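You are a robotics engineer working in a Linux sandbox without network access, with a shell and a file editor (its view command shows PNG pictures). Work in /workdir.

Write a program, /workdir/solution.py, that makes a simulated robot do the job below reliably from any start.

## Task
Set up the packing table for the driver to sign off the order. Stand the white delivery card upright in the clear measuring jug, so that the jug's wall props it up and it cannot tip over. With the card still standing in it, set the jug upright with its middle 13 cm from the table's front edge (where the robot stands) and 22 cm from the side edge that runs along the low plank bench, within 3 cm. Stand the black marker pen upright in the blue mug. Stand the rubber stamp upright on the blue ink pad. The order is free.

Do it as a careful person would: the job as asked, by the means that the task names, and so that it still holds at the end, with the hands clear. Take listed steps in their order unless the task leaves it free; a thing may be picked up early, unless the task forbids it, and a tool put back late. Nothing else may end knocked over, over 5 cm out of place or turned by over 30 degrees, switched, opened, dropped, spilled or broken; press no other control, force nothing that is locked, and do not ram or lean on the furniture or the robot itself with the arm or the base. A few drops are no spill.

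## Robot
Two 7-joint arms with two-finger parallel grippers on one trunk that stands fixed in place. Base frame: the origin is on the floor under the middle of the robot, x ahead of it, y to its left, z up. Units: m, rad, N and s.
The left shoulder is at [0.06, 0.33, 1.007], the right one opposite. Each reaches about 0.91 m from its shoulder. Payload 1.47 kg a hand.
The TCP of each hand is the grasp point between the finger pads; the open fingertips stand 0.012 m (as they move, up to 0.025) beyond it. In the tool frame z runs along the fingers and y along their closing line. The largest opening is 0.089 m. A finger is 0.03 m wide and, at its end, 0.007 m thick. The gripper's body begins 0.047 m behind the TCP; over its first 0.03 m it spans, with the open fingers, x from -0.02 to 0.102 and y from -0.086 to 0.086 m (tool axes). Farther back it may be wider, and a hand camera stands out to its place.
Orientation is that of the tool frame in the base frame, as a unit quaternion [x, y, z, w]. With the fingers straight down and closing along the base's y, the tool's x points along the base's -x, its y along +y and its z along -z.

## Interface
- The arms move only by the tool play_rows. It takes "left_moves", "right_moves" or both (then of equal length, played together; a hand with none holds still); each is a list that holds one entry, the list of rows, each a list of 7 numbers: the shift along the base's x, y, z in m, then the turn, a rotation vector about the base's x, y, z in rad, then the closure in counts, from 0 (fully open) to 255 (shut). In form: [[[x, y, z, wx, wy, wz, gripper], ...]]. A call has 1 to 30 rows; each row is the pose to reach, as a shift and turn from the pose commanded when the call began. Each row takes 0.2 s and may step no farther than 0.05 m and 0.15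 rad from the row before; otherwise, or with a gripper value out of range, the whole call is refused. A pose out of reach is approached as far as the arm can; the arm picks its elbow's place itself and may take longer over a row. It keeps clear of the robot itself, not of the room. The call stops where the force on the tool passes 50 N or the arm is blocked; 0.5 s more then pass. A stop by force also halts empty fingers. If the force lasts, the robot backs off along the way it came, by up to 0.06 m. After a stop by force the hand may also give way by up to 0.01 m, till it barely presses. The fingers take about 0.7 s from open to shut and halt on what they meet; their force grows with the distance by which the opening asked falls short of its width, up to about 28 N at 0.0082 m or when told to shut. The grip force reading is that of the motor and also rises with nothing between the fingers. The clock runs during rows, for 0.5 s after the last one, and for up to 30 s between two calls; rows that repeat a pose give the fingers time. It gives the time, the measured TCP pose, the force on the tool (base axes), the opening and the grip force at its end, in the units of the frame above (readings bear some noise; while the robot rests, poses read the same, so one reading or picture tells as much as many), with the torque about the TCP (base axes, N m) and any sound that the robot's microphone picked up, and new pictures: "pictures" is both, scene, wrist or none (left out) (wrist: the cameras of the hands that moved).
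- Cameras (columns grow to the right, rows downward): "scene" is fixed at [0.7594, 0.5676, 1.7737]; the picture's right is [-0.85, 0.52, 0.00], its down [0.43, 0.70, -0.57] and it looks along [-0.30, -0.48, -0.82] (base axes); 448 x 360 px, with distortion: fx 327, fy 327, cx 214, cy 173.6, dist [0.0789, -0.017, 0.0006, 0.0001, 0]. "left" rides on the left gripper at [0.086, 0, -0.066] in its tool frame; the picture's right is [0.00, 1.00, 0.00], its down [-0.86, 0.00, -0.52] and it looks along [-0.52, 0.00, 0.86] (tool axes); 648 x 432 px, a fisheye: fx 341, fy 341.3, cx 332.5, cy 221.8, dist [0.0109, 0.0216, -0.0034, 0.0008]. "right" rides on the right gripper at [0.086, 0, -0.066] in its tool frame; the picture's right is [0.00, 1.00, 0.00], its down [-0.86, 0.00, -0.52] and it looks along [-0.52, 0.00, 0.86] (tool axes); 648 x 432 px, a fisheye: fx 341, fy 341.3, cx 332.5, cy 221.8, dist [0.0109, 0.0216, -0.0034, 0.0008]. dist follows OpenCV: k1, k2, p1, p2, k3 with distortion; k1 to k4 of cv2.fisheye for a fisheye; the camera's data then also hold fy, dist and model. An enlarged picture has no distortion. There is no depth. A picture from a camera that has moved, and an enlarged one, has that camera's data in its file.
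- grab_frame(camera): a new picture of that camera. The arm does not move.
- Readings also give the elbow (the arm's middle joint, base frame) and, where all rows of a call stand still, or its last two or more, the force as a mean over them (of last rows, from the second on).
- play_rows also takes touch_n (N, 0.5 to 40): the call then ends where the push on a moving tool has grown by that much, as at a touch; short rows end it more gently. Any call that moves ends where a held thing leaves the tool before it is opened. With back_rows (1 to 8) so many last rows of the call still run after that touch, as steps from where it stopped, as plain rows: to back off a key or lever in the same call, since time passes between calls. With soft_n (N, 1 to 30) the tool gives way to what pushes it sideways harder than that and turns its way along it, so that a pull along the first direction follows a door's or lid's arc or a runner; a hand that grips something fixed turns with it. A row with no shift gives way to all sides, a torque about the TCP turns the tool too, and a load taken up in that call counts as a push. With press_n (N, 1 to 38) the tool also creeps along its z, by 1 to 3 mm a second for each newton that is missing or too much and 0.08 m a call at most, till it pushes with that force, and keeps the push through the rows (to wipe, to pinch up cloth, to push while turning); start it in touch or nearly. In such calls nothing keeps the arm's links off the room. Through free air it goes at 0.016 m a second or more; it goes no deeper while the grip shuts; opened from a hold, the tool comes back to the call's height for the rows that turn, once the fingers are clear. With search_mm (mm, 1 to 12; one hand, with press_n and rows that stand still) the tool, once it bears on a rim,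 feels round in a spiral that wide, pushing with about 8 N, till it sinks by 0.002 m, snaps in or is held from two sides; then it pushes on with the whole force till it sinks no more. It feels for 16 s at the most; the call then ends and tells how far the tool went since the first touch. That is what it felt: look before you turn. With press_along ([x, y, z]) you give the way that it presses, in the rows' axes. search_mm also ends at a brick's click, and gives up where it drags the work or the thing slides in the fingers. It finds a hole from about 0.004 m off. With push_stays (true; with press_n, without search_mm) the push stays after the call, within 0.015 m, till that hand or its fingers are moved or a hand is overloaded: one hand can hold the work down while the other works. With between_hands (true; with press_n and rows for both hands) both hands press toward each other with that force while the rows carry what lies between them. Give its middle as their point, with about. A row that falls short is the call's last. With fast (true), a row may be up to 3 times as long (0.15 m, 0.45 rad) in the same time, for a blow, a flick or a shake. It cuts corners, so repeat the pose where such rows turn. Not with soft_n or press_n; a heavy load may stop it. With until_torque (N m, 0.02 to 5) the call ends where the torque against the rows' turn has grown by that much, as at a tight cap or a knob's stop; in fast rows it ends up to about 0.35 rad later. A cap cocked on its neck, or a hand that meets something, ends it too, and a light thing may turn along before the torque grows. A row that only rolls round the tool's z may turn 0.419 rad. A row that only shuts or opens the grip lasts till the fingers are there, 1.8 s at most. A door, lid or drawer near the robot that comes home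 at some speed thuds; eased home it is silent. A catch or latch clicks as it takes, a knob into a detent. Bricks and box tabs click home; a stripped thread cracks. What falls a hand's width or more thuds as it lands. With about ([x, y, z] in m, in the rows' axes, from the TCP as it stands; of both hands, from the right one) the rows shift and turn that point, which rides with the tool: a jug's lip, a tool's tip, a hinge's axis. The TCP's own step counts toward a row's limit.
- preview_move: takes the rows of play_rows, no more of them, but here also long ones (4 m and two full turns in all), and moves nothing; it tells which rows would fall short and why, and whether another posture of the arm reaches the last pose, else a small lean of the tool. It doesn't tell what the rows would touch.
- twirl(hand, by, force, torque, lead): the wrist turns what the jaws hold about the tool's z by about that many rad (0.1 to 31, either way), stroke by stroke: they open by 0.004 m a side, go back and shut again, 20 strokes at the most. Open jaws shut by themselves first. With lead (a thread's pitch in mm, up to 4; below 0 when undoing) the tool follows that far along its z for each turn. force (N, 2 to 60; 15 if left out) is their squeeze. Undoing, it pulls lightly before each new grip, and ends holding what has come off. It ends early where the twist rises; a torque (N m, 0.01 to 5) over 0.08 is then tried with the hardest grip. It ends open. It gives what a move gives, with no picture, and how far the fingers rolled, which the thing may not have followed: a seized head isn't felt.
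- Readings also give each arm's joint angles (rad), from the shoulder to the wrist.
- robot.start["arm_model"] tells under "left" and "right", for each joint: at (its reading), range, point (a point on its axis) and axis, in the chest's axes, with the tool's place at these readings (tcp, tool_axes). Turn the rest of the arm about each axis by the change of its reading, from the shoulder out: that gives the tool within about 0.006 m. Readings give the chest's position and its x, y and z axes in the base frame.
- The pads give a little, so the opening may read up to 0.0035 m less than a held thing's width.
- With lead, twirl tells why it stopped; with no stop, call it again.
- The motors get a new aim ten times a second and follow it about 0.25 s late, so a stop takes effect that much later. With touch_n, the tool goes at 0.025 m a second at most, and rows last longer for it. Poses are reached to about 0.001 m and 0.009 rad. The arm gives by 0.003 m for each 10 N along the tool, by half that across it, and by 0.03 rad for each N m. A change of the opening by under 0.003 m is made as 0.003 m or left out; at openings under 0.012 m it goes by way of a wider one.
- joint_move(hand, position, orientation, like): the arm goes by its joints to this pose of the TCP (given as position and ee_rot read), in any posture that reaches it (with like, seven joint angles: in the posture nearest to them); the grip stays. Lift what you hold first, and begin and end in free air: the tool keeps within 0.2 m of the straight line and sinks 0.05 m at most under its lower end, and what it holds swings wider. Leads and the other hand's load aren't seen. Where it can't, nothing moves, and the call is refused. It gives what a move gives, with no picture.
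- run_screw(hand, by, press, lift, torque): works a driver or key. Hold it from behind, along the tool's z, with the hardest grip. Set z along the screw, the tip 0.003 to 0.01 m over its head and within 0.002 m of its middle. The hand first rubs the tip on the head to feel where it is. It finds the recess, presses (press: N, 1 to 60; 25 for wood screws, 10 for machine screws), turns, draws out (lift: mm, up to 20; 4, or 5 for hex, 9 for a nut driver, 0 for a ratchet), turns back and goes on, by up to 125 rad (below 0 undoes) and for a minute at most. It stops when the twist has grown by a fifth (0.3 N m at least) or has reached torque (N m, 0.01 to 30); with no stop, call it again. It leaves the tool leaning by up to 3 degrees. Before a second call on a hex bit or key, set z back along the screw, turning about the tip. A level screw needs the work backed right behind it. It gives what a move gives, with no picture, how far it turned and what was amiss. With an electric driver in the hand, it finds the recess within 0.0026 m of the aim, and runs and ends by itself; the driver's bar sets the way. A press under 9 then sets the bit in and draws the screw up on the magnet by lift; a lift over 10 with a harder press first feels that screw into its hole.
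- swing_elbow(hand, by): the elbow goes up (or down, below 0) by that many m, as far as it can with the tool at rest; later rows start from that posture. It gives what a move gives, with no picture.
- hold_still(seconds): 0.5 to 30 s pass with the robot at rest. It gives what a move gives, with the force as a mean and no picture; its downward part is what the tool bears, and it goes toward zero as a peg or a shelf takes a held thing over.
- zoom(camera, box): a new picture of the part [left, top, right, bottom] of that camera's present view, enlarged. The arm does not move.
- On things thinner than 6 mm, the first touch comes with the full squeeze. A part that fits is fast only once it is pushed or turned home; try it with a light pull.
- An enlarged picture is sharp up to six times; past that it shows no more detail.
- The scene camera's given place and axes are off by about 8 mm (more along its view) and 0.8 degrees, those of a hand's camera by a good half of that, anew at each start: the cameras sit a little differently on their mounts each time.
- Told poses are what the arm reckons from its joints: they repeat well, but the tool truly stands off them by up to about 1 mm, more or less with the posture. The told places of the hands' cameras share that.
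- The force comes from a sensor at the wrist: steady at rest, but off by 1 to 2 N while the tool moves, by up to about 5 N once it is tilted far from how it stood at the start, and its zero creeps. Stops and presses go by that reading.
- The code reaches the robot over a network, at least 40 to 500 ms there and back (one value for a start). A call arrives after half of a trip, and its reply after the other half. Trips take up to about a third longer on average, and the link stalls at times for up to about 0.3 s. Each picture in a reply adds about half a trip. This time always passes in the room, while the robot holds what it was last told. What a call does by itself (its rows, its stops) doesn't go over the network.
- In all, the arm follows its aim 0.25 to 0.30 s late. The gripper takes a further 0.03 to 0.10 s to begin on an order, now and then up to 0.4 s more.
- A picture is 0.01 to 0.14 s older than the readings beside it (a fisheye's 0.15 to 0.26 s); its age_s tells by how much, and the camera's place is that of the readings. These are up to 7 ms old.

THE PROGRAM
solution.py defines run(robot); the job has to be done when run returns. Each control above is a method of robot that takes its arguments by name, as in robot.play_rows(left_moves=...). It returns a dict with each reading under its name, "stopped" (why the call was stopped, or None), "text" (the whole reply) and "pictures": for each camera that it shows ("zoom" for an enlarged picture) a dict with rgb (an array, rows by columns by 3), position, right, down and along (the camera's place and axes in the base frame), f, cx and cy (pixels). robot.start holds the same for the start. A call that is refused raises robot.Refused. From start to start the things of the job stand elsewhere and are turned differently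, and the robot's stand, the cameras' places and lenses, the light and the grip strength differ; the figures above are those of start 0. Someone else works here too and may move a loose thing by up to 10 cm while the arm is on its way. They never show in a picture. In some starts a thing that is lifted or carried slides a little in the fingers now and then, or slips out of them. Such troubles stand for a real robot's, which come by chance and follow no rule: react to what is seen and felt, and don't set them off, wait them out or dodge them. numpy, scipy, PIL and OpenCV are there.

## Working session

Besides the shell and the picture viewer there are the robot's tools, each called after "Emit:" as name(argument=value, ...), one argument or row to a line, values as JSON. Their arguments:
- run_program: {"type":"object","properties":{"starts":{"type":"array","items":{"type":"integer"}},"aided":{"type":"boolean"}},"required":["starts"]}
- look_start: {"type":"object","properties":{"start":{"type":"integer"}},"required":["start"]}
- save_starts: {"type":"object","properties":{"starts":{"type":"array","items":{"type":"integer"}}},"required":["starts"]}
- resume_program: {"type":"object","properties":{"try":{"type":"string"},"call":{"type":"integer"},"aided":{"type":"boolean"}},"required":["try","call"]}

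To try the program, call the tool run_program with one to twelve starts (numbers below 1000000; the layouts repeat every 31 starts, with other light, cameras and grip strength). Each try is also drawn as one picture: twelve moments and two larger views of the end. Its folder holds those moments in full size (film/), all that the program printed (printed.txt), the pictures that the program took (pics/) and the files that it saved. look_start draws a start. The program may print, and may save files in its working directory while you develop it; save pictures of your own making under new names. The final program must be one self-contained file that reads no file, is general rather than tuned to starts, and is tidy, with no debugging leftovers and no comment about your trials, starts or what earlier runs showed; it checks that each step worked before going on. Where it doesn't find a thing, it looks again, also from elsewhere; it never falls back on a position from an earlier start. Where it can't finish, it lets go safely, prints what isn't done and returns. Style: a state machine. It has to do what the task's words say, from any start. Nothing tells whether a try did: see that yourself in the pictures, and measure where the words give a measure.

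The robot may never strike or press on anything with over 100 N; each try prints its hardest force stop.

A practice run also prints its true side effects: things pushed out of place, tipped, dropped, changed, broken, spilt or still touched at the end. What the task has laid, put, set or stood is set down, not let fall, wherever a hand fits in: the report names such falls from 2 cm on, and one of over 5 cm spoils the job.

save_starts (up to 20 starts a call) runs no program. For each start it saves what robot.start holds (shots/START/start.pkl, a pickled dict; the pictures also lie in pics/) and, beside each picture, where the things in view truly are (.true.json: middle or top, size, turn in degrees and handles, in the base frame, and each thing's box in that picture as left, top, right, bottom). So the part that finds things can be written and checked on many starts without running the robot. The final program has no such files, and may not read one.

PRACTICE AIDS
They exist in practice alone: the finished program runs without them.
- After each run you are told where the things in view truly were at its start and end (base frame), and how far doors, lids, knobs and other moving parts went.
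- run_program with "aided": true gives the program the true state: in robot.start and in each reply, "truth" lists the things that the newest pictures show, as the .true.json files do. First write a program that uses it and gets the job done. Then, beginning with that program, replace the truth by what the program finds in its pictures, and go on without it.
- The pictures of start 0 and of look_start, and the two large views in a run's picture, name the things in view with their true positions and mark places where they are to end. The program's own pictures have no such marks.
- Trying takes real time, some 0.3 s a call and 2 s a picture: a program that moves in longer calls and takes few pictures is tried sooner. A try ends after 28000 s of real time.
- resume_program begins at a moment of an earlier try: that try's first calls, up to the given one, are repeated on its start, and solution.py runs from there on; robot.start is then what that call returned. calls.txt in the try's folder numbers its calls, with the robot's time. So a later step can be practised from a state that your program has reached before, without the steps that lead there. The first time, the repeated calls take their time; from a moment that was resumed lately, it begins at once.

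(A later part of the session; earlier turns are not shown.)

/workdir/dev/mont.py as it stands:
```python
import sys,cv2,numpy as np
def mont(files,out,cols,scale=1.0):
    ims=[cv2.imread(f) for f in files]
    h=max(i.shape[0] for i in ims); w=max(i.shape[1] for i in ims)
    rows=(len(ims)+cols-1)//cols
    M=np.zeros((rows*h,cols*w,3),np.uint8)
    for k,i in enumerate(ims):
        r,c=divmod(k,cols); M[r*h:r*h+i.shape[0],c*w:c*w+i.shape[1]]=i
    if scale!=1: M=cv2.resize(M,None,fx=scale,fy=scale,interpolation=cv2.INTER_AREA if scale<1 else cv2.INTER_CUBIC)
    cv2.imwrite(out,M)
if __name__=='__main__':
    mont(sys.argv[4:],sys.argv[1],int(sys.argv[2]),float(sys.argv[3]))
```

View /workdir/view/a.png

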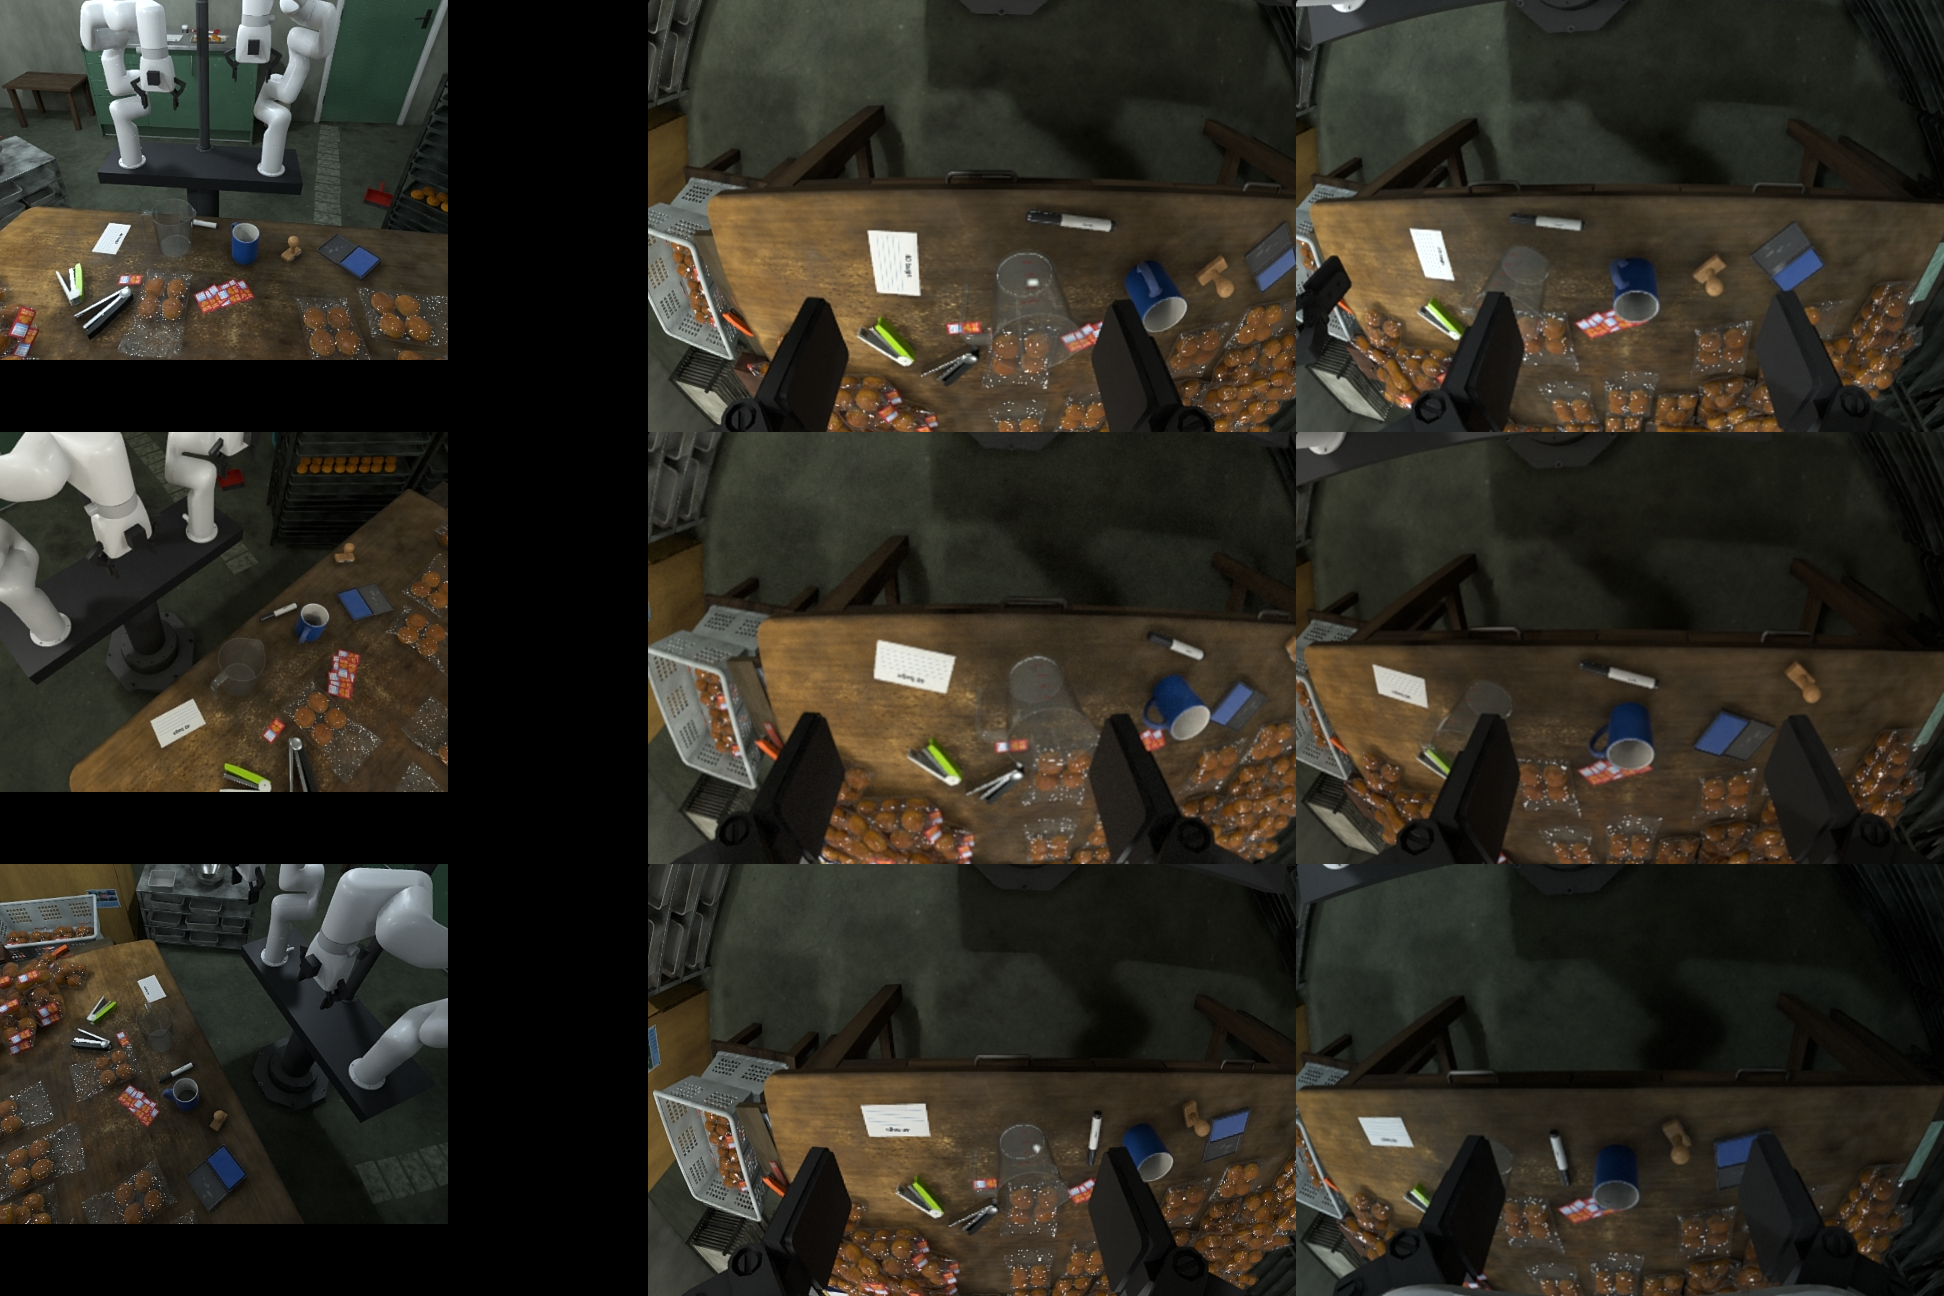

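View /workdir/view/b.png

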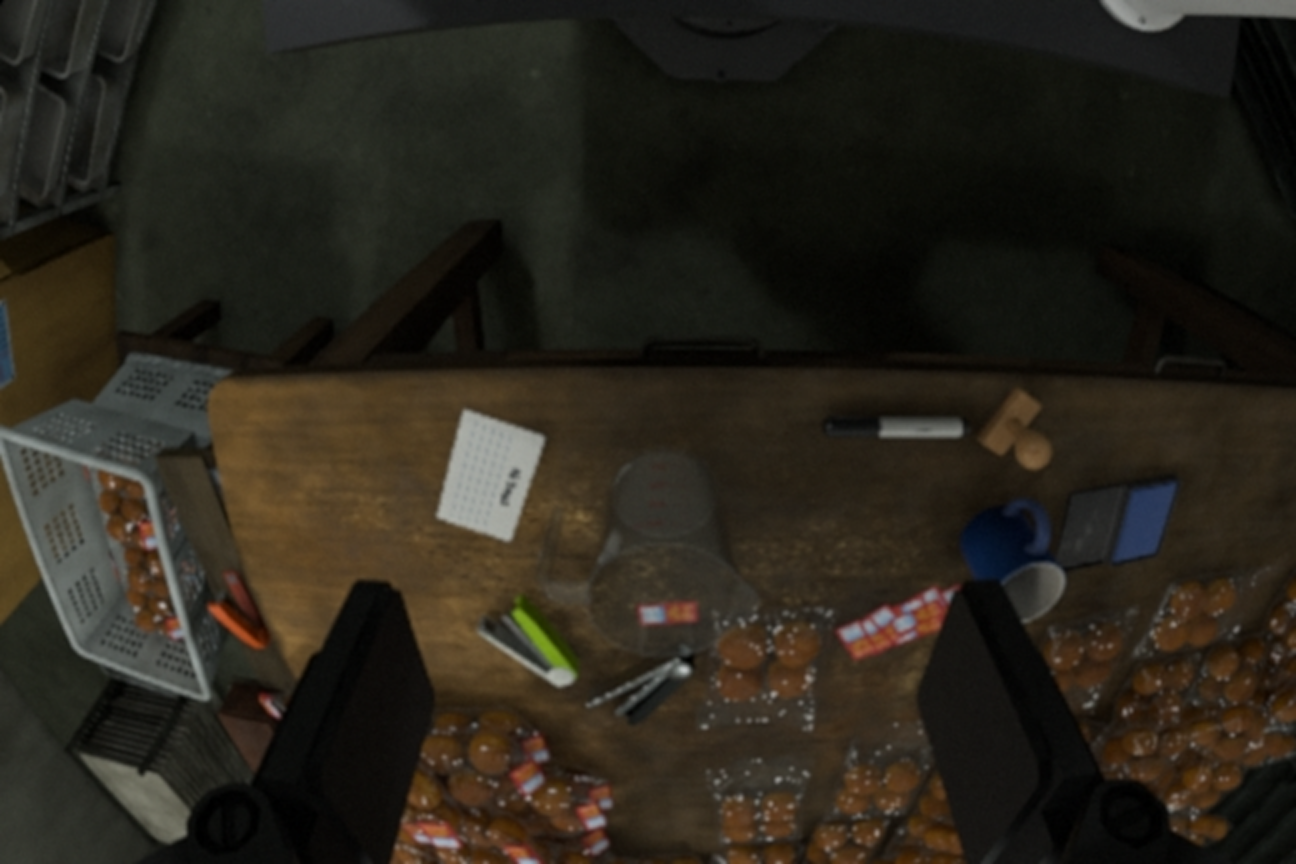

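View /workdir/view/c.png

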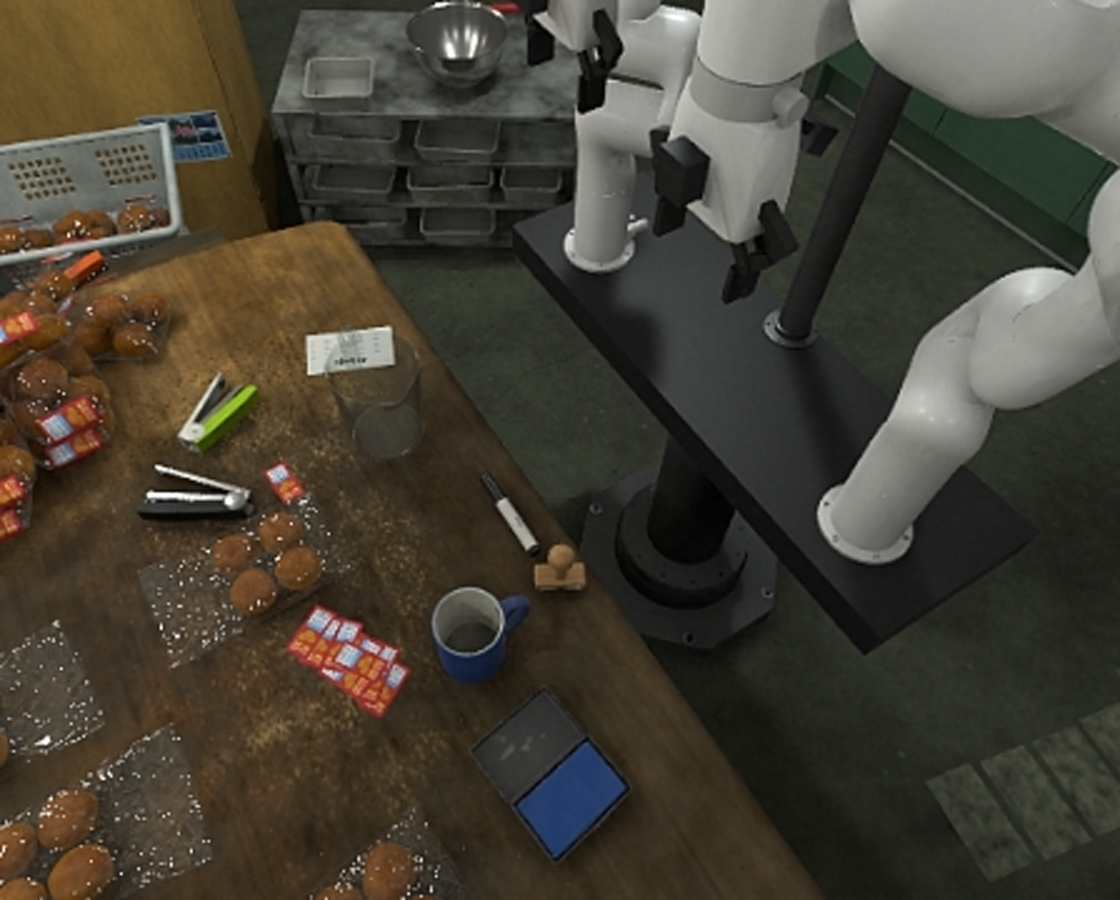

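```bash
cd /workdir
cat > solution.py <<'E'
import numpy as np, pickle, time
from scipy.spatial.transform import Rotation as Rot
def rows_to(p0,R0,p1,R1,g):
    d=np.array(p1)-p0; w=Rot.from_matrix(R1@R0.T).as_rotvec()
    n=int(max(1,np.ceil(np.linalg.norm(d)/0.04),np.ceil(np.linalg.norm(w)/0.13)))
    return [[*(d*k/n),*(w*k/n),g] for k in range(1,n+1)]
def run(robot):
    st=robot.start
    print(st.keys()); print(st['truth'])
    T={t['name']:t for t in st['truth']}
    cur={h:(np.array(st[h+'_position']),Rot.from_quat(st[h+'_ee_rot']).as_matrix()) for h in('left','right')}
    D=np.diag([-1.,1,-1])
    def go(h,p,R,g=0,**k):
        r=robot.play_rows(**{h+'_moves':[rows_to(*cur[h],p,R,g)]},**k)
        cur[h]=(np.array(r[h+'_position']),Rot.from_quat(r[h+'_ee_rot']).as_matrix()); return r
    j=np.array(T['measuring jug']['centre'])
    r=robot.preview_move(right_moves=[[[0.1,0,-0.1,0,0,0,0],[0.1,0,-0.45,0,-1.57,0,0]]]); print({k:v for k,v in r.items()})
    go('left',[0.36,0.33,1.2],D)
    r=go('right',[j[0]-0.08,j[1],1.08],D,pictures='wrist'); print(r['text']); print(r.keys())
    z=robot.zoom(camera='right',box=[200,80,470,350]); print(z['text']); print({k:(v.shape if hasattr(v,'shape') else v) for k,v in z['pictures']['zoom'].items()})
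    Ry=Rot.from_rotvec([0,0.54,0]).as_matrix()
    r=go('right',[j[0]+0.04,j[1],1.12],Ry@D,pictures='wrist')
    z=robot.zoom(camera='right',box=[190,100,470,340]); print({k:(v.shape if hasattr(v,'shape') else v) for k,v in z['pictures']['zoom'].items()})
    z=robot.zoom(camera='right',box=[0,0,648,432]); print({k:(v.shape if hasattr(v,'shape') else v) for k,v in z['pictures']['zoom'].items()})
    r=go('right',[j[0]-0.15,j[1]-0.02,1.0],Rot.from_rotvec([0,-0.3,0]).as_matrix()@D,pictures='wrist')
    z=robot.zoom(camera='right',box=[190,80,470,340])
    s=np.array(T['rubber stamp']['centre'])
    go('right',[0.36,-0.25,1.2],D)
    r=go('left',[s[0]-0.04,s[1]-0.04,1.0],D,pictures='wrist')
    z=robot.zoom(camera='left',box=[170,60,490,340])
    z=robot.zoom(camera='scene',box=[100,100,260,260]); print({k:(v.shape if hasattr(v,'shape') else v) for k,v in z['pictures']['zoom'].items()})
    r=robot.joint_move(hand='left',position=[0.4,0.3,1.2],orientation=[0,1,0,0]); print(r['text'])
    r=robot.grab_frame(camera='left'); print(r['text'])
E
```

```text
(no output)
```

Emit:
run_program(
  starts=[1],
  aided=true,
)

```text
start 1: the program ran to its end; ended at 26 s after 15 calls; force stops 0; side effects: none; picture: runs/003_start1/film.png
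truly, at the start (base frame, m): delivery card middle [0.632, -0.208, 0.821], turned -3.0 degrees; measuring jug middle [0.65, -0.015, 0.892], turned -90.0 degrees; packing table front top [0.635, 0.15, 0.82], turned -90.0 degrees; marker pen middle [0.544, 0.061, 0.829], turned -97.0 degrees; mug middle [0.648, 0.206, 0.867], turned -147.0 degrees; rubber stamp middle [0.65, 0.357, 0.859], turned 136.0 degrees; ink pad top [0.66, 0.551, 0.834], turned 136.0 degrees
truly, at the end (base frame, m): delivery card middle [0.632, -0.208, 0.821], turned -3.0 degrees; measuring jug middle [0.65, -0.015, 0.892], turned -90.0 degrees; packing table front top [0.635, 0.15, 0.82], turned -90.0 degrees; marker pen middle [0.544, 0.061, 0.829], turned -97.0 degrees; mug middle [0.648, 0.206, 0.867], turned -147.0 degrees; rubber stamp middle [0.65, 0.357, 0.859], turned 136.0 degrees; ink pad top [0.66, 0.551, 0.834], turned 136.0 degrees
truly, parts that move: staple drawer slides from 0 (shut) to 300 (open) mm: 0 at the start, 0 to 0 on the way, 0 at the end; green stapler cover turns from 4 (shut) to 125 (open) degrees: 4.5 at the start, 4.5 to 4.5 on the way, 4.5 at the end
t_force: [-0.4, 0.6, 0.4]
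left_ft_torque: [-0.07, -0.06, 0.0]
left_gripper_width: 0.0888
left_finger_force: 0.1
left_joint angles: [0.838, -0.597, -0.482, 1.806, -0.276, 1.868, -2.794]
left_elbow: [-0.006, 0.4401, 1.2749]
right_position: [0.5702, -0.0147, 1.0822]
right_ee_rot: [0.0, 1.0, 0.001, 0.001]
right_ft_force: [-0.3, -0.1, 1.0]
right_ft_torque: [0.01, -0.04, 0.01]
right_gripper_width: 0.0888
right_finger_force: 0.1
right_joint angles: [0.567, 0.485, -0.023, 1.058, 0.01, 1.597, -2.594]
right_elbow: [0.215, -0.233, 1.2422]
right joints allow a turn about the tool's z of: [5.934, -0.524]
chest position: [-0.0001, -0.0002, 1.007]
chest axes: [[1.0, 0.0, 0.0002], [0.0, 1.0, 0.0], [-0.0002, 0.0, 1.0]]
dict_keys(['stopped', 'text', 'clock', 'left_position', 'left_ee_rot', 'left_ft_force', 'left_ft_torque', 'left_gripper_width', 'left_finger_force', 'left_joint angles', 'left_elbow', 'right_position', 'right_ee_rot', 'right_ft_force', 'right_ft_torque', 'right_gripper_width', 'right_finger_force', 'right_joint angles', 'right_elbow', "right joints allow a turn about the tool's z of", 'chest position', 'chest axes', 'truth', 'pictures'])
2.15 times; it has an f, cx and cy of its own
{'position': (3,), 'right': (3,), 'down': (3,), 'along': (3,), 'f': 731.8, 'cx': 317.3, 'cy': 341.8, 'age_s': 0.231, 'rgb': (648, 648, 3)}
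{'position': (3,), 'right': (3,), 'down': (3,), 'along': (3,), 'f': 714.2, 'cx': 330.4, 'cy': 328.5, 'age_s': 0.216, 'rgb': (648, 648, 3)}
{'position': (3,), 'right': (3,), 'down': (3,), 'along': (3,), 'f': 174.8, 'cx': 374.8, 'cy': 374.8, 'age_s': 0.219, 'rgb': (648, 648, 3)}
{'position': (3,), 'right': (3,), 'down': (3,), 'along': (3,), 'f': 743.3, 'cx': 299.3, 'cy': 164.9, 'age_s': 0.025, 'rgb': (358, 448, 3)}
clock: 24.5
left_position: [0.4002, 0.2998, 1.1996]
left_ee_rot: [-0.001, 1.0, 0.001, -0.001]
left_ft_force: [-0.2, 0.1, 0.1]
left_ft_torque: [0.0, -0.01, 0.0]
left_gripper_width: 0.0888
left_finger_force: 0.1
left_joint angles: [0.922, -0.454, -0.555, 1.71, -0.241, 1.82, -2.786]
left_elbow: [0.0291, 0.4171, 1.2899]
right_position: [0.3596, -0.2498, 1.1991]
right_ee_rot: [-0.003, 1.0, -0.001, 0.0]
right_ft_force: [-0.4, -0.1, 0.1]
right_ft_torque: [0.0, -0.06, 0.0]
right_gripper_width: 0.0888
right_finger_force: 0.1
right_joint angles: [0.642, -0.476, -0.241, 1.798, -0.115, 1.808, -2.749]
right_elbow: [-0.004, -0.3928, 1.2908]
chest position: [-0.0, -0.0002, 1.007]
chest axes: [[1.0, 0.0, 0.0], [0.0, 1.0, 0.0], [0.0, 0.0, 1.0]]
taken
```

```bash
cd /workdir; ls runs runs/003_start1 runs/003_start1/pics; cat runs/003_start1/calls.txt; sed -n 3,4p runs/003_start1/printed.txt | cut -c1-1500; cat runs/003_start1/pics/*zoom*.json | head -c 800
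```

```text
runs:
003_start1

runs/003_start1:
calls.txt
film
film.png
pics
printed.txt
solution.py

runs/003_start1/pics:
000_left.json
000_left.png
000_right.json
000_right.png
000_scene.json
000_scene.png
003_right.json
003_right.png
004_zoom.json
004_zoom.png
006_right.json
006_right.png
007_zoom.json
007_zoom.png
008_zoom.json
008_zoom.png
009_right.json
009_right.png
011_zoom.json
011_zoom.png
013_left.json
013_left.png
015_zoom.json
015_zoom.png
016_zoom.json
016_zoom.png
019_left.json
019_left.png
1 0.3 s preview_move
2 2.3 s play_rows
3 4.7 s play_rows
4 5.4 s zoom
5 7.7 s play_rows
6 8.4 s zoom
7 9.1 s zoom
8 11.5 s play_rows
9 12.2 s zoom
10 15.3 s play_rows
11 19.2 s play_rows
12 19.9 s zoom
13 20.6 s zoom
14 24.5 s joint_move
15 25.1 s grab_frame
{'stopped': None, 'text': 'every row is in reach', 'every row is in reach': '', 'truth': [{'name': 'delivery card', 'centre': [0.632, -0.208, 0.821], 'size': [0.127, 0.076, 0.002], 'yaw': -3.0, 'tilt': 0, 'foot_top_z': [0.82, 0.822]}, {'name': 'measuring jug', 'centre': [0.65, -0.015, 0.892], 'size': [0.173, 0.12, 0.145], 'yaw': -90.0, 'tilt': 0, 'foot_top_z': [0.82, 0.965], 'handles': [[0.65, -0.095, 0.9]]}, {'name': 'packing table front', 'top': [0.635, 0.15, 0.82], 'size': [1.2, 0.23], 'yaw': -90.0}, {'name': 'marker pen', 'centre': [0.544, 0.061, 0.829], 'size': [0.135, 0.02, 0.018], 'yaw': -97.0, 'tilt': 0, 'foot_top_z': [0.82, 0.838]}, {'name': 'mug', 'centre': [0.648, 0.206, 0.867], 'size': [0.116, 0.078, 0.095], 'yaw': -147.0, 'tilt': 0, 'foot_top_z': [0.82, 0.915], 'handles': [[0.603, 0.177, 0.875]]}, {'name': 'rubber stamp', 'centre': [0.65, 0.357, 0.859], 'size': [0.062, 0.032, 0.078], 'yaw': 136.0, 'tilt': 0, 'foot_top_z': [0.82, 0.898], 'handles': [[0.65, 0.357, 0.881]]}, {'name': 'ink pad', 'top': [0.66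, 0.551, 0.834], 'size': [0.096, 0.058], 'yaw': 136.0}], 'pictures': {}}
clock: 4.7
{"position": [0.4841, -0.0149, 1.1458], "right": [0.0003, 1.0, -0.0007], "down": [0.8555, 0.0001, 0.5178], "along": [0.5178, -0.0008, -0.8555], "f": 731.8, "cx": 317.3, "cy": 341.8, "age_s": 0.231}{"position": [0.5089, -0.015, 1.1597], "right": [-0.0001, 1.0, 0.0003], "down": [0.8963, -0.0, 0.4434], "along": [0.4434, 0.0004, -0.8963], "f": 714.2, "cx": 330.4, "cy": 328.5, "age_s": 0.216}{"position": [0.5089, -0.015, 1.1598], "right": [-0.0001, 1.0, 0.0004], "down": [0.8963, -0.0001, 0.4435], "along": [0.4435, 0.0005, -0.8963], "f": 174.8, "cx": 374.8, "cy": 374.8, "age_s": 0.219}{"position": [0.3976, -0.0344, 1.0372], "right": [0.0031, 1.0, -0.0022], "down": [0.6656, -0.0004, 0.7463], "along": [0.7463, -0.0039, -0.6656], "f": 702.7, "cx": 330.5, "cy": 353.8, "age_s": 0.214}{"position": [0.
```

```bash
cd /workdir; P=runs/003_start1/pics; python3 dev/mont.py view/a.png 3 1 $P/004_zoom.png $P/007_zoom.png $P/011_zoom.png $P/015_zoom.png $P/009_right.png $P/013_left.png
```

```text
(no output)
```

View /workdir/view/a.png

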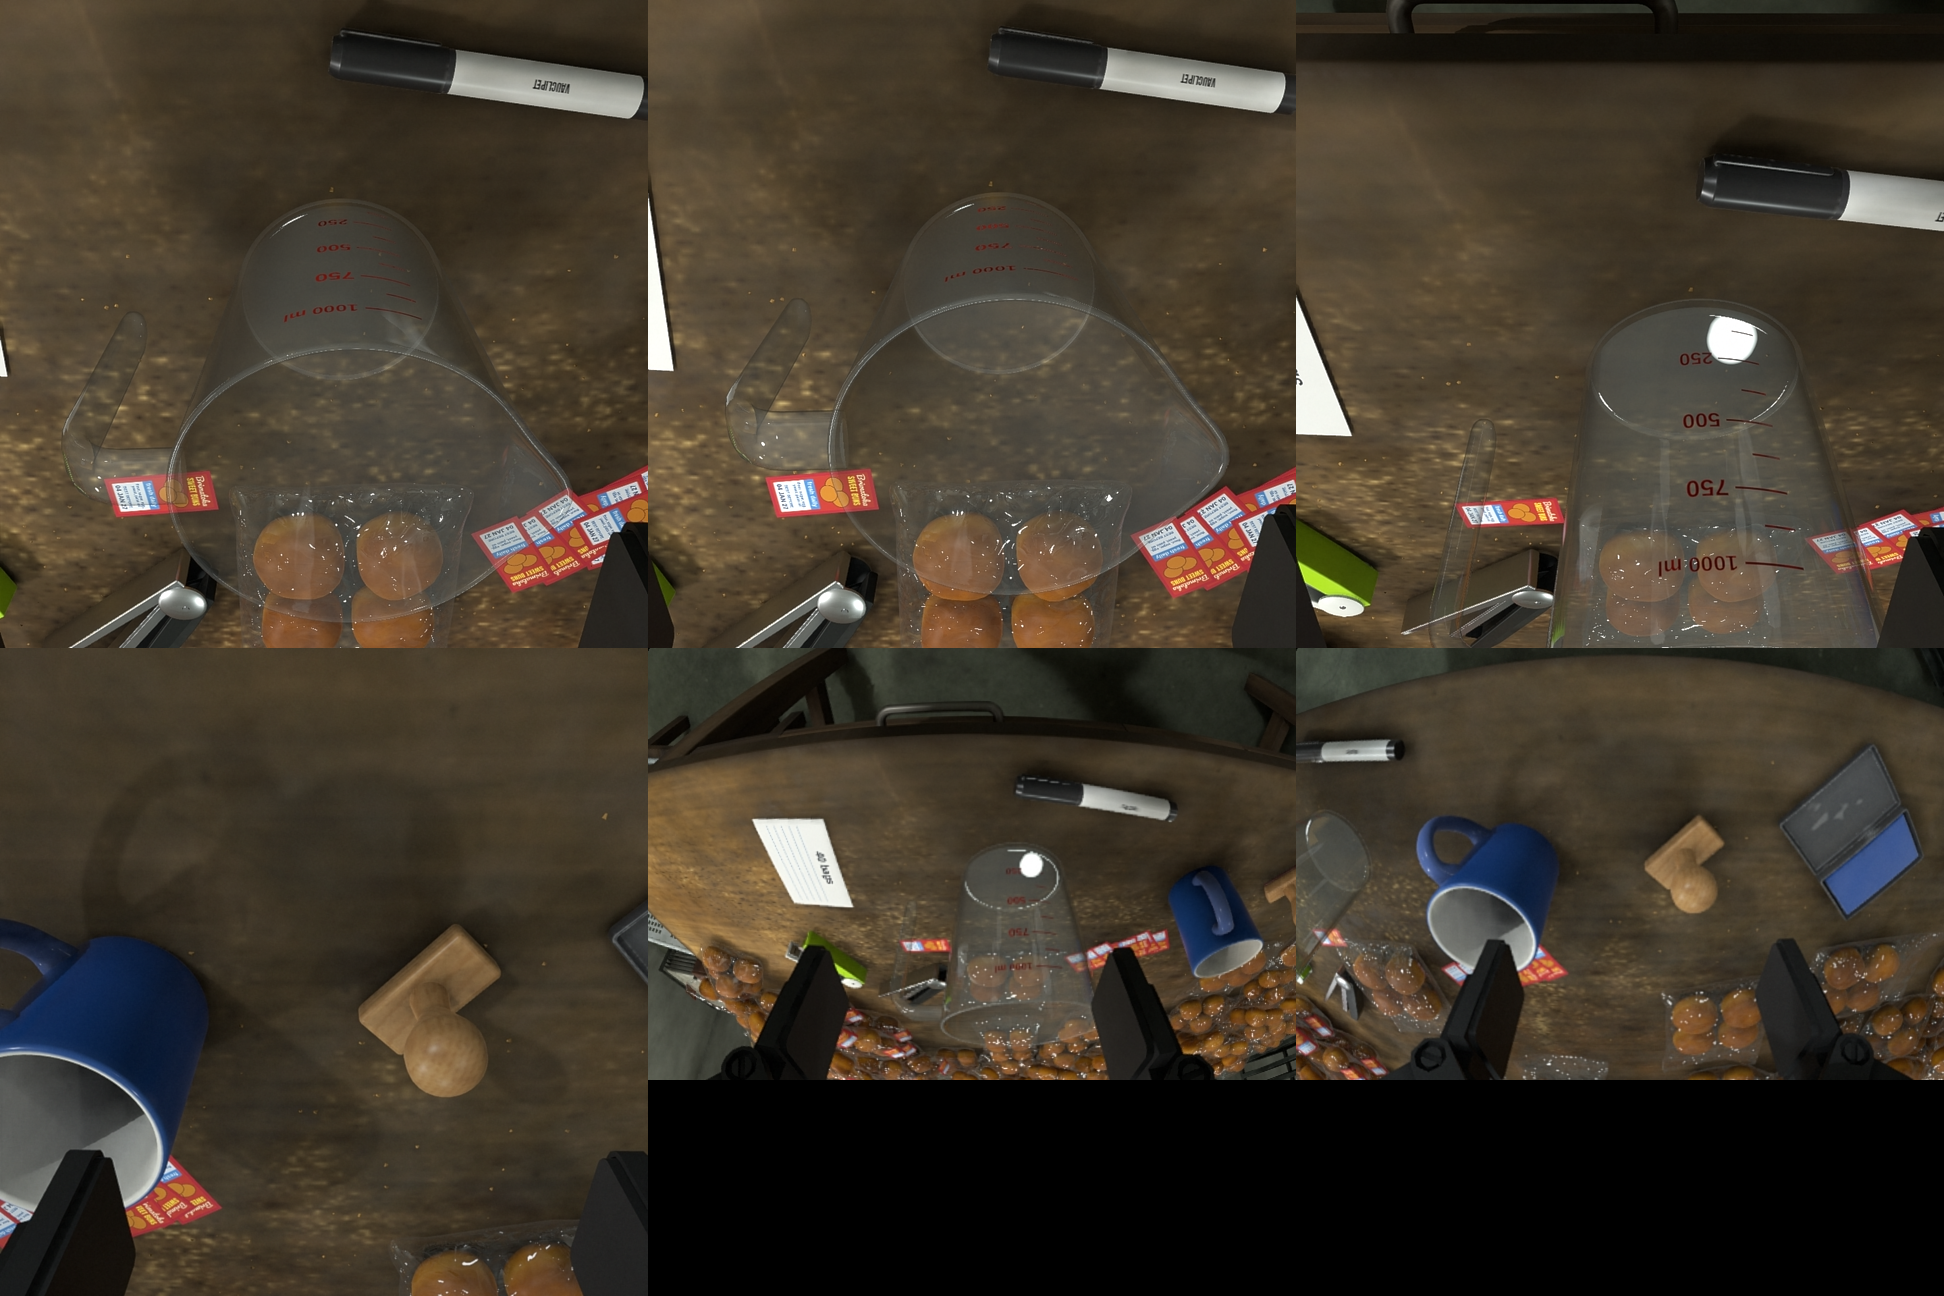

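```bash
cd /workdir
cat > dev/kin.py <<'E'
import numpy as np, pickle
from scipy.spatial.transform import Rotation as Rot
class Kin:
    def __init__(s,m,chest=np.array([0,0,1.007])):
        s.at=np.array(m['at']); s.lim=np.array(m['range']); s.pt=np.array(m['point'])+chest
        s.ax=np.array(m['axis']); s.ax/=np.linalg.norm(s.ax,axis=1)[:,None]
        s.tcp=np.array(m['tcp'])+chest; s.R0=Rot.from_matrix(np.array(m['tool_axes']).T).as_matrix()
        s.K=np.array([np.cross(np.eye(3),a) for a in s.ax]); s.K2=s.K@s.K
    def fk(s,q):
        q=np.atleast_2d(q); n=len(q); R=np.tile(np.eye(3),(n,1,1)); t=np.zeros((n,3)); P=np.zeros((n,7,3)); A=np.zeros((n,7,3))
        for i in range(7):
            P[:,i]=R@s.pt[i]+t; A[:,i]=R@s.ax[i]; d=(q[:,i]-s.at[i])[:,None,None]
            R=R@(np.eye(3)+np.sin(d)*s.K[i]+(1-np.cos(d))*s.K2[i]); t=P[:,i]-R@s.pt[i]
        return R@s.tcp+t,R@s.R0,P,A
    def ik(s,p,R,q,it=60,rest=None):
        q=np.array(np.atleast_2d(q),float)
        for k in range(it):
            p0,R0,P,A=s.fk(q)
            e=np.concatenate([p-p0,0.3*Rot.from_matrix(R@R0.transpose(0,2,1)).as_rotvec()],1)
            J=np.concatenate([np.cross(A,p0[:,None]-P),0.3*A],2).transpose(0,2,1)
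            Ji=J.transpose(0,2,1)@np.linalg.inv(J@J.transpose(0,2,1)+1e-4*np.eye(6))
            dq=(Ji@e[...,None])[...,0]
            if rest is not None and k<it-8:
                z=0.2*(rest-q)*np.array([0,0,1,0,.3,0,0]); dq+=z-(Ji@(J@z[...,None]))[...,0]
            dq/=np.maximum(1,np.abs(dq).max(1)/0.3)[:,None]
            q=np.clip(q+dq,s.lim[:,0]+.03,s.lim[:,1]-.03)
        return q,np.linalg.norm(e,axis=1)
def load(n=0):
    d=pickle.load(open(f'/workdir/shots/{n}/start.pkl','rb')); return {h:Kin(d['arm_model'][h]) for h in('left','right')}
def frame(z,x):
    z=np.array(z,float); z/=np.linalg.norm(z); x=np.array(x,float); x-=z*(x@z); x/=np.linalg.norm(x); return np.c_[x,np.cross(z,x),z]
if __name__=='__main__':
    K=load(); np.set_printoptions(precision=2,suppress=True,linewidth=200)
    p,R,P,A=K['right'].fk([0.567, 0.485, -0.023, 1.058, 0.01, 1.597, -2.594]); print(p.round(4),R)
    p,R,P,A=K['left'].fk([0.922, -0.454, -0.555, 1.71, -0.241, 1.82, -2.786]); print(p.round(4),R)
    for h,ys,psis in (('right',(-.42,-.3,-.2),(45,30,-30,-45)),('left',(-.3,-.2),(-30,-45))):
      k=K[h]
      for e in (.45,.55):
        for y in ys:
          for psi in psis:
            a=np.radians(psi); R=frame([np.cos(a),np.sin(a),0],[-1,0,0])
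            q,err=k.ik(np.array([e-.04,y,.822]),R,[0,0,0,1.5,0,.3,0],100,rest=np.zeros(7))
            P=k.fk(q)[2][0]
            print(h,e,y,psi,q[0],'%.3f'%err[0],'elbow',P[3],'wrist',P[5])
E
python3 dev/kin.py
```

```text
[[ 0.57 -0.02  1.08]] [[[-1.  0.  0.]
  [ 0.  1.  0.]
  [-0.  0. -1.]]]
[[0.4 0.3 1.2]] [[[-1. -0. -0.]
  [-0.  1.  0.]
  [ 0.  0. -1.]]]
right 0.45 -0.42 45 [ 1.11 -1.68 -2.13  2.05 -3.02 -0.76 -0.65] 0.000 elbow [-0.03 -0.61  0.95] wrist [ 0.28 -0.64  0.78]
right 0.45 -0.42 30 [ 0.97 -1.61 -2.35  2.3  -2.58 -0.55 -1.23] 0.000 elbow [-0.07 -0.59  0.96] wrist [ 0.21 -0.57  0.75]
right 0.45 -0.42 -30 [ 0.82  1.34 -0.37  2.77  1.1  -1.63  2.57] 0.002 elbow [ 0.28 -0.13  1.03] wrist [ 0.16 -0.35  0.78]
right 0.45 -0.42 -45 [ 0.58  1.14 -0.12  2.63  1.3  -1.63  2.2 ] 0.001 elbow [ 0.3  -0.18  1.08] wrist [ 0.2  -0.28  0.76]
right 0.45 -0.3 45 [ 1.25 -1.59 -2.44  2.41 -2.41 -0.52 -1.48] 0.000 elbow [ 0.   -0.62  0.96] wrist [ 0.24 -0.48  0.75]
right 0.45 -0.3 30 [-0.85  1.2   0.19  2.71 -1.25 -1.63 -2.35] 0.001 elbow [ 0.26 -0.54  1.06] wrist [ 0.17 -0.38  0.77]
right 0.45 -0.3 -30 [ 0.89  1.12 -0.05  2.6   1.39 -1.63  2.15] 0.001 elbow [ 0.24 -0.11  1.09] wrist [ 0.18 -0.21  0.76]
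right 0.45 -0.3 -45 [-1.15 -1.64  2.26  2.22  2.83 -0.62  0.93] 0.000 elbow [-0.02 -0.05  0.95] wrist [ 0.27 -0.09  0.76]
right 0.45 -0.2 45 [-0.53  1.18  0.23  2.66 -1.18 -1.63 -2.29] 0.002 elbow [ 0.32 -0.47  1.07] wrist [ 0.2  -0.34  0.76]
right 0.45 -0.2 30 [-0.79  1.47  0.5   2.77 -0.99 -1.63 -2.72] 0.002 elbow [ 0.29 -0.52  0.99] wrist [ 0.16 -0.26  0.79]
right 0.45 -0.2 -30 [-0.95 -1.65  2.23  2.17  2.79 -0.62  0.93] 0.000 elbow [-0.07 -0.07  0.95] wrist [ 0.22 -0.04  0.76]
right 0.45 -0.2 -45 [-1.14 -1.68  2.1   1.92  3.02 -0.86  0.61] 0.000 elbow [-0.02 -0.05  0.95] wrist [0.28 0.02 0.78]
right 0.55 -0.42 45 [ 1.41 -1.78 -2.    1.79 -3.01 -0.71 -0.57] 0.000 elbow [ 0.06 -0.62  0.92] wrist [ 0.38 -0.64  0.78]
right 0.55 -0.42 30 [ 1.29 -1.67 -2.27  2.16 -2.19 -0.51 -1.49] 0.000 elbow [ 0.02 -0.62  0.95] wrist [ 0.3  -0.55  0.75]
right 0.55 -0.42 -30 [ 0.5   1.15 -0.33  2.48  0.83 -1.63  2.11] 0.012 elbow [ 0.32 -0.21  1.08] wrist [ 0.28 -0.33  0.76]
right 0.55 -0.42 -45 [ 0.35  1.08 -0.06  2.32  1.11 -1.63  1.83] 0.004 elbow [ 0.33 -0.24  1.1 ] wrist [ 0.32 -0.26  0.75]
right 0.55 -0.3 45 [ 1.53 -1.66 -2.29  2.18 -2.18 -0.51 -1.51] 0.000 elbow [ 0.09 -0.62  0.95] wrist [ 0.34 -0.48  0.75]
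right 0.55 -0.3 30 [-0.57  1.1   0.19  2.44 -0.99 -1.63 -1.99] 0.006 elbow [ 0.3  -0.48  1.09] wrist [ 0.28 -0.4   0.75]
right 0.55 -0.3 -30 [ 0.64  1.08 -0.07  2.34  1.13 -1.63  1.85] 0.004 elbow [ 0.29 -0.16  1.1 ] wrist [ 0.29 -0.19  0.75]
right 0.55 -0.3 -45 [-1.46 -1.7   2.16  1.98  2.65 -0.59  0.97] 0.000 elbow [ 0.07 -0.04  0.94] wrist [ 0.37 -0.09  0.76]
right 0.55 -0.2 45 [-0.27  1.08  0.12  2.35 -1.   -1.63 -1.87] 0.006 elbow [ 0.33 -0.4   1.1 ] wrist [ 0.32 -0.36  0.75]
right 0.55 -0.2 30 [-0.43  1.18  0.41  2.48 -0.72 -1.63 -2.17] 0.020 elbow [ 0.33 -0.43  1.07] wrist [ 0.27 -0.29  0.76]
right 0.55 -0.2 -30 [-1.27 -1.7   2.18  1.99  2.5  -0.55  1.1 ] 0.000 elbow [ 0.02 -0.04  0.94] wrist [ 0.31 -0.05  0.75]
right 0.55 -0.2 -45 [-1.43 -1.78  1.97  1.66  3.02 -0.82  0.52] 0.000 elbow [ 0.07 -0.04  0.93] wrist [0.38 0.02 0.78]
left 0.45 -0.3 -30 [-0.94 -1.99  1.58  1.75 -0.43 -0.09  0.85] 0.000 elbow [-0.05  0.08  0.89] wrist [ 0.22 -0.13  0.88]
left 0.45 -0.3 -45 [-1.03 -1.99  1.56  1.86  0.27 -0.5   0.37] 0.105 elbow [-0.03  0.07  0.89] wrist [ 0.28 -0.09  0.9 ]
left 0.45 -0.2 -30 [-0.73 -1.99  1.62  2.14 -0.42 -0.34  1.02] 0.075 elbow [-0.1   0.11  0.88] wrist [ 0.2  -0.05  0.92]
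left 0.45 -0.2 -45 [-0.92 -1.99  1.88  2.14  0.54 -0.78  0.03] 0.026 elbow [-0.06  0.09  0.87] wrist [0.28 0.02 0.83]
left 0.55 -0.3 -30 [-1.27 -1.99  1.36  1.51 -0.61 -0.17  1.13] 0.042 elbow [0.03 0.06 0.9 ] wrist [ 0.31 -0.15  0.92]
left 0.55 -0.3 -45 [-1.4  -1.99  1.46  1.57  0.45 -0.56  0.17] 0.116 elbow [0.07 0.06 0.89] wrist [ 0.39 -0.09  0.89]
left 0.55 -0.2 -30 [-1.1  -1.99  1.57  1.97  0.07 -0.44  0.58] 0.102 elbow [-0.01  0.07  0.89] wrist [ 0.32 -0.04  0.91]
left 0.55 -0.2 -45 [ 0.9   1.21  0.02  1.68  0.13 -1.33 -1.62] 0.000 elbow [0.24 0.1  1.06] wrist [ 0.33 -0.03  0.75]
```

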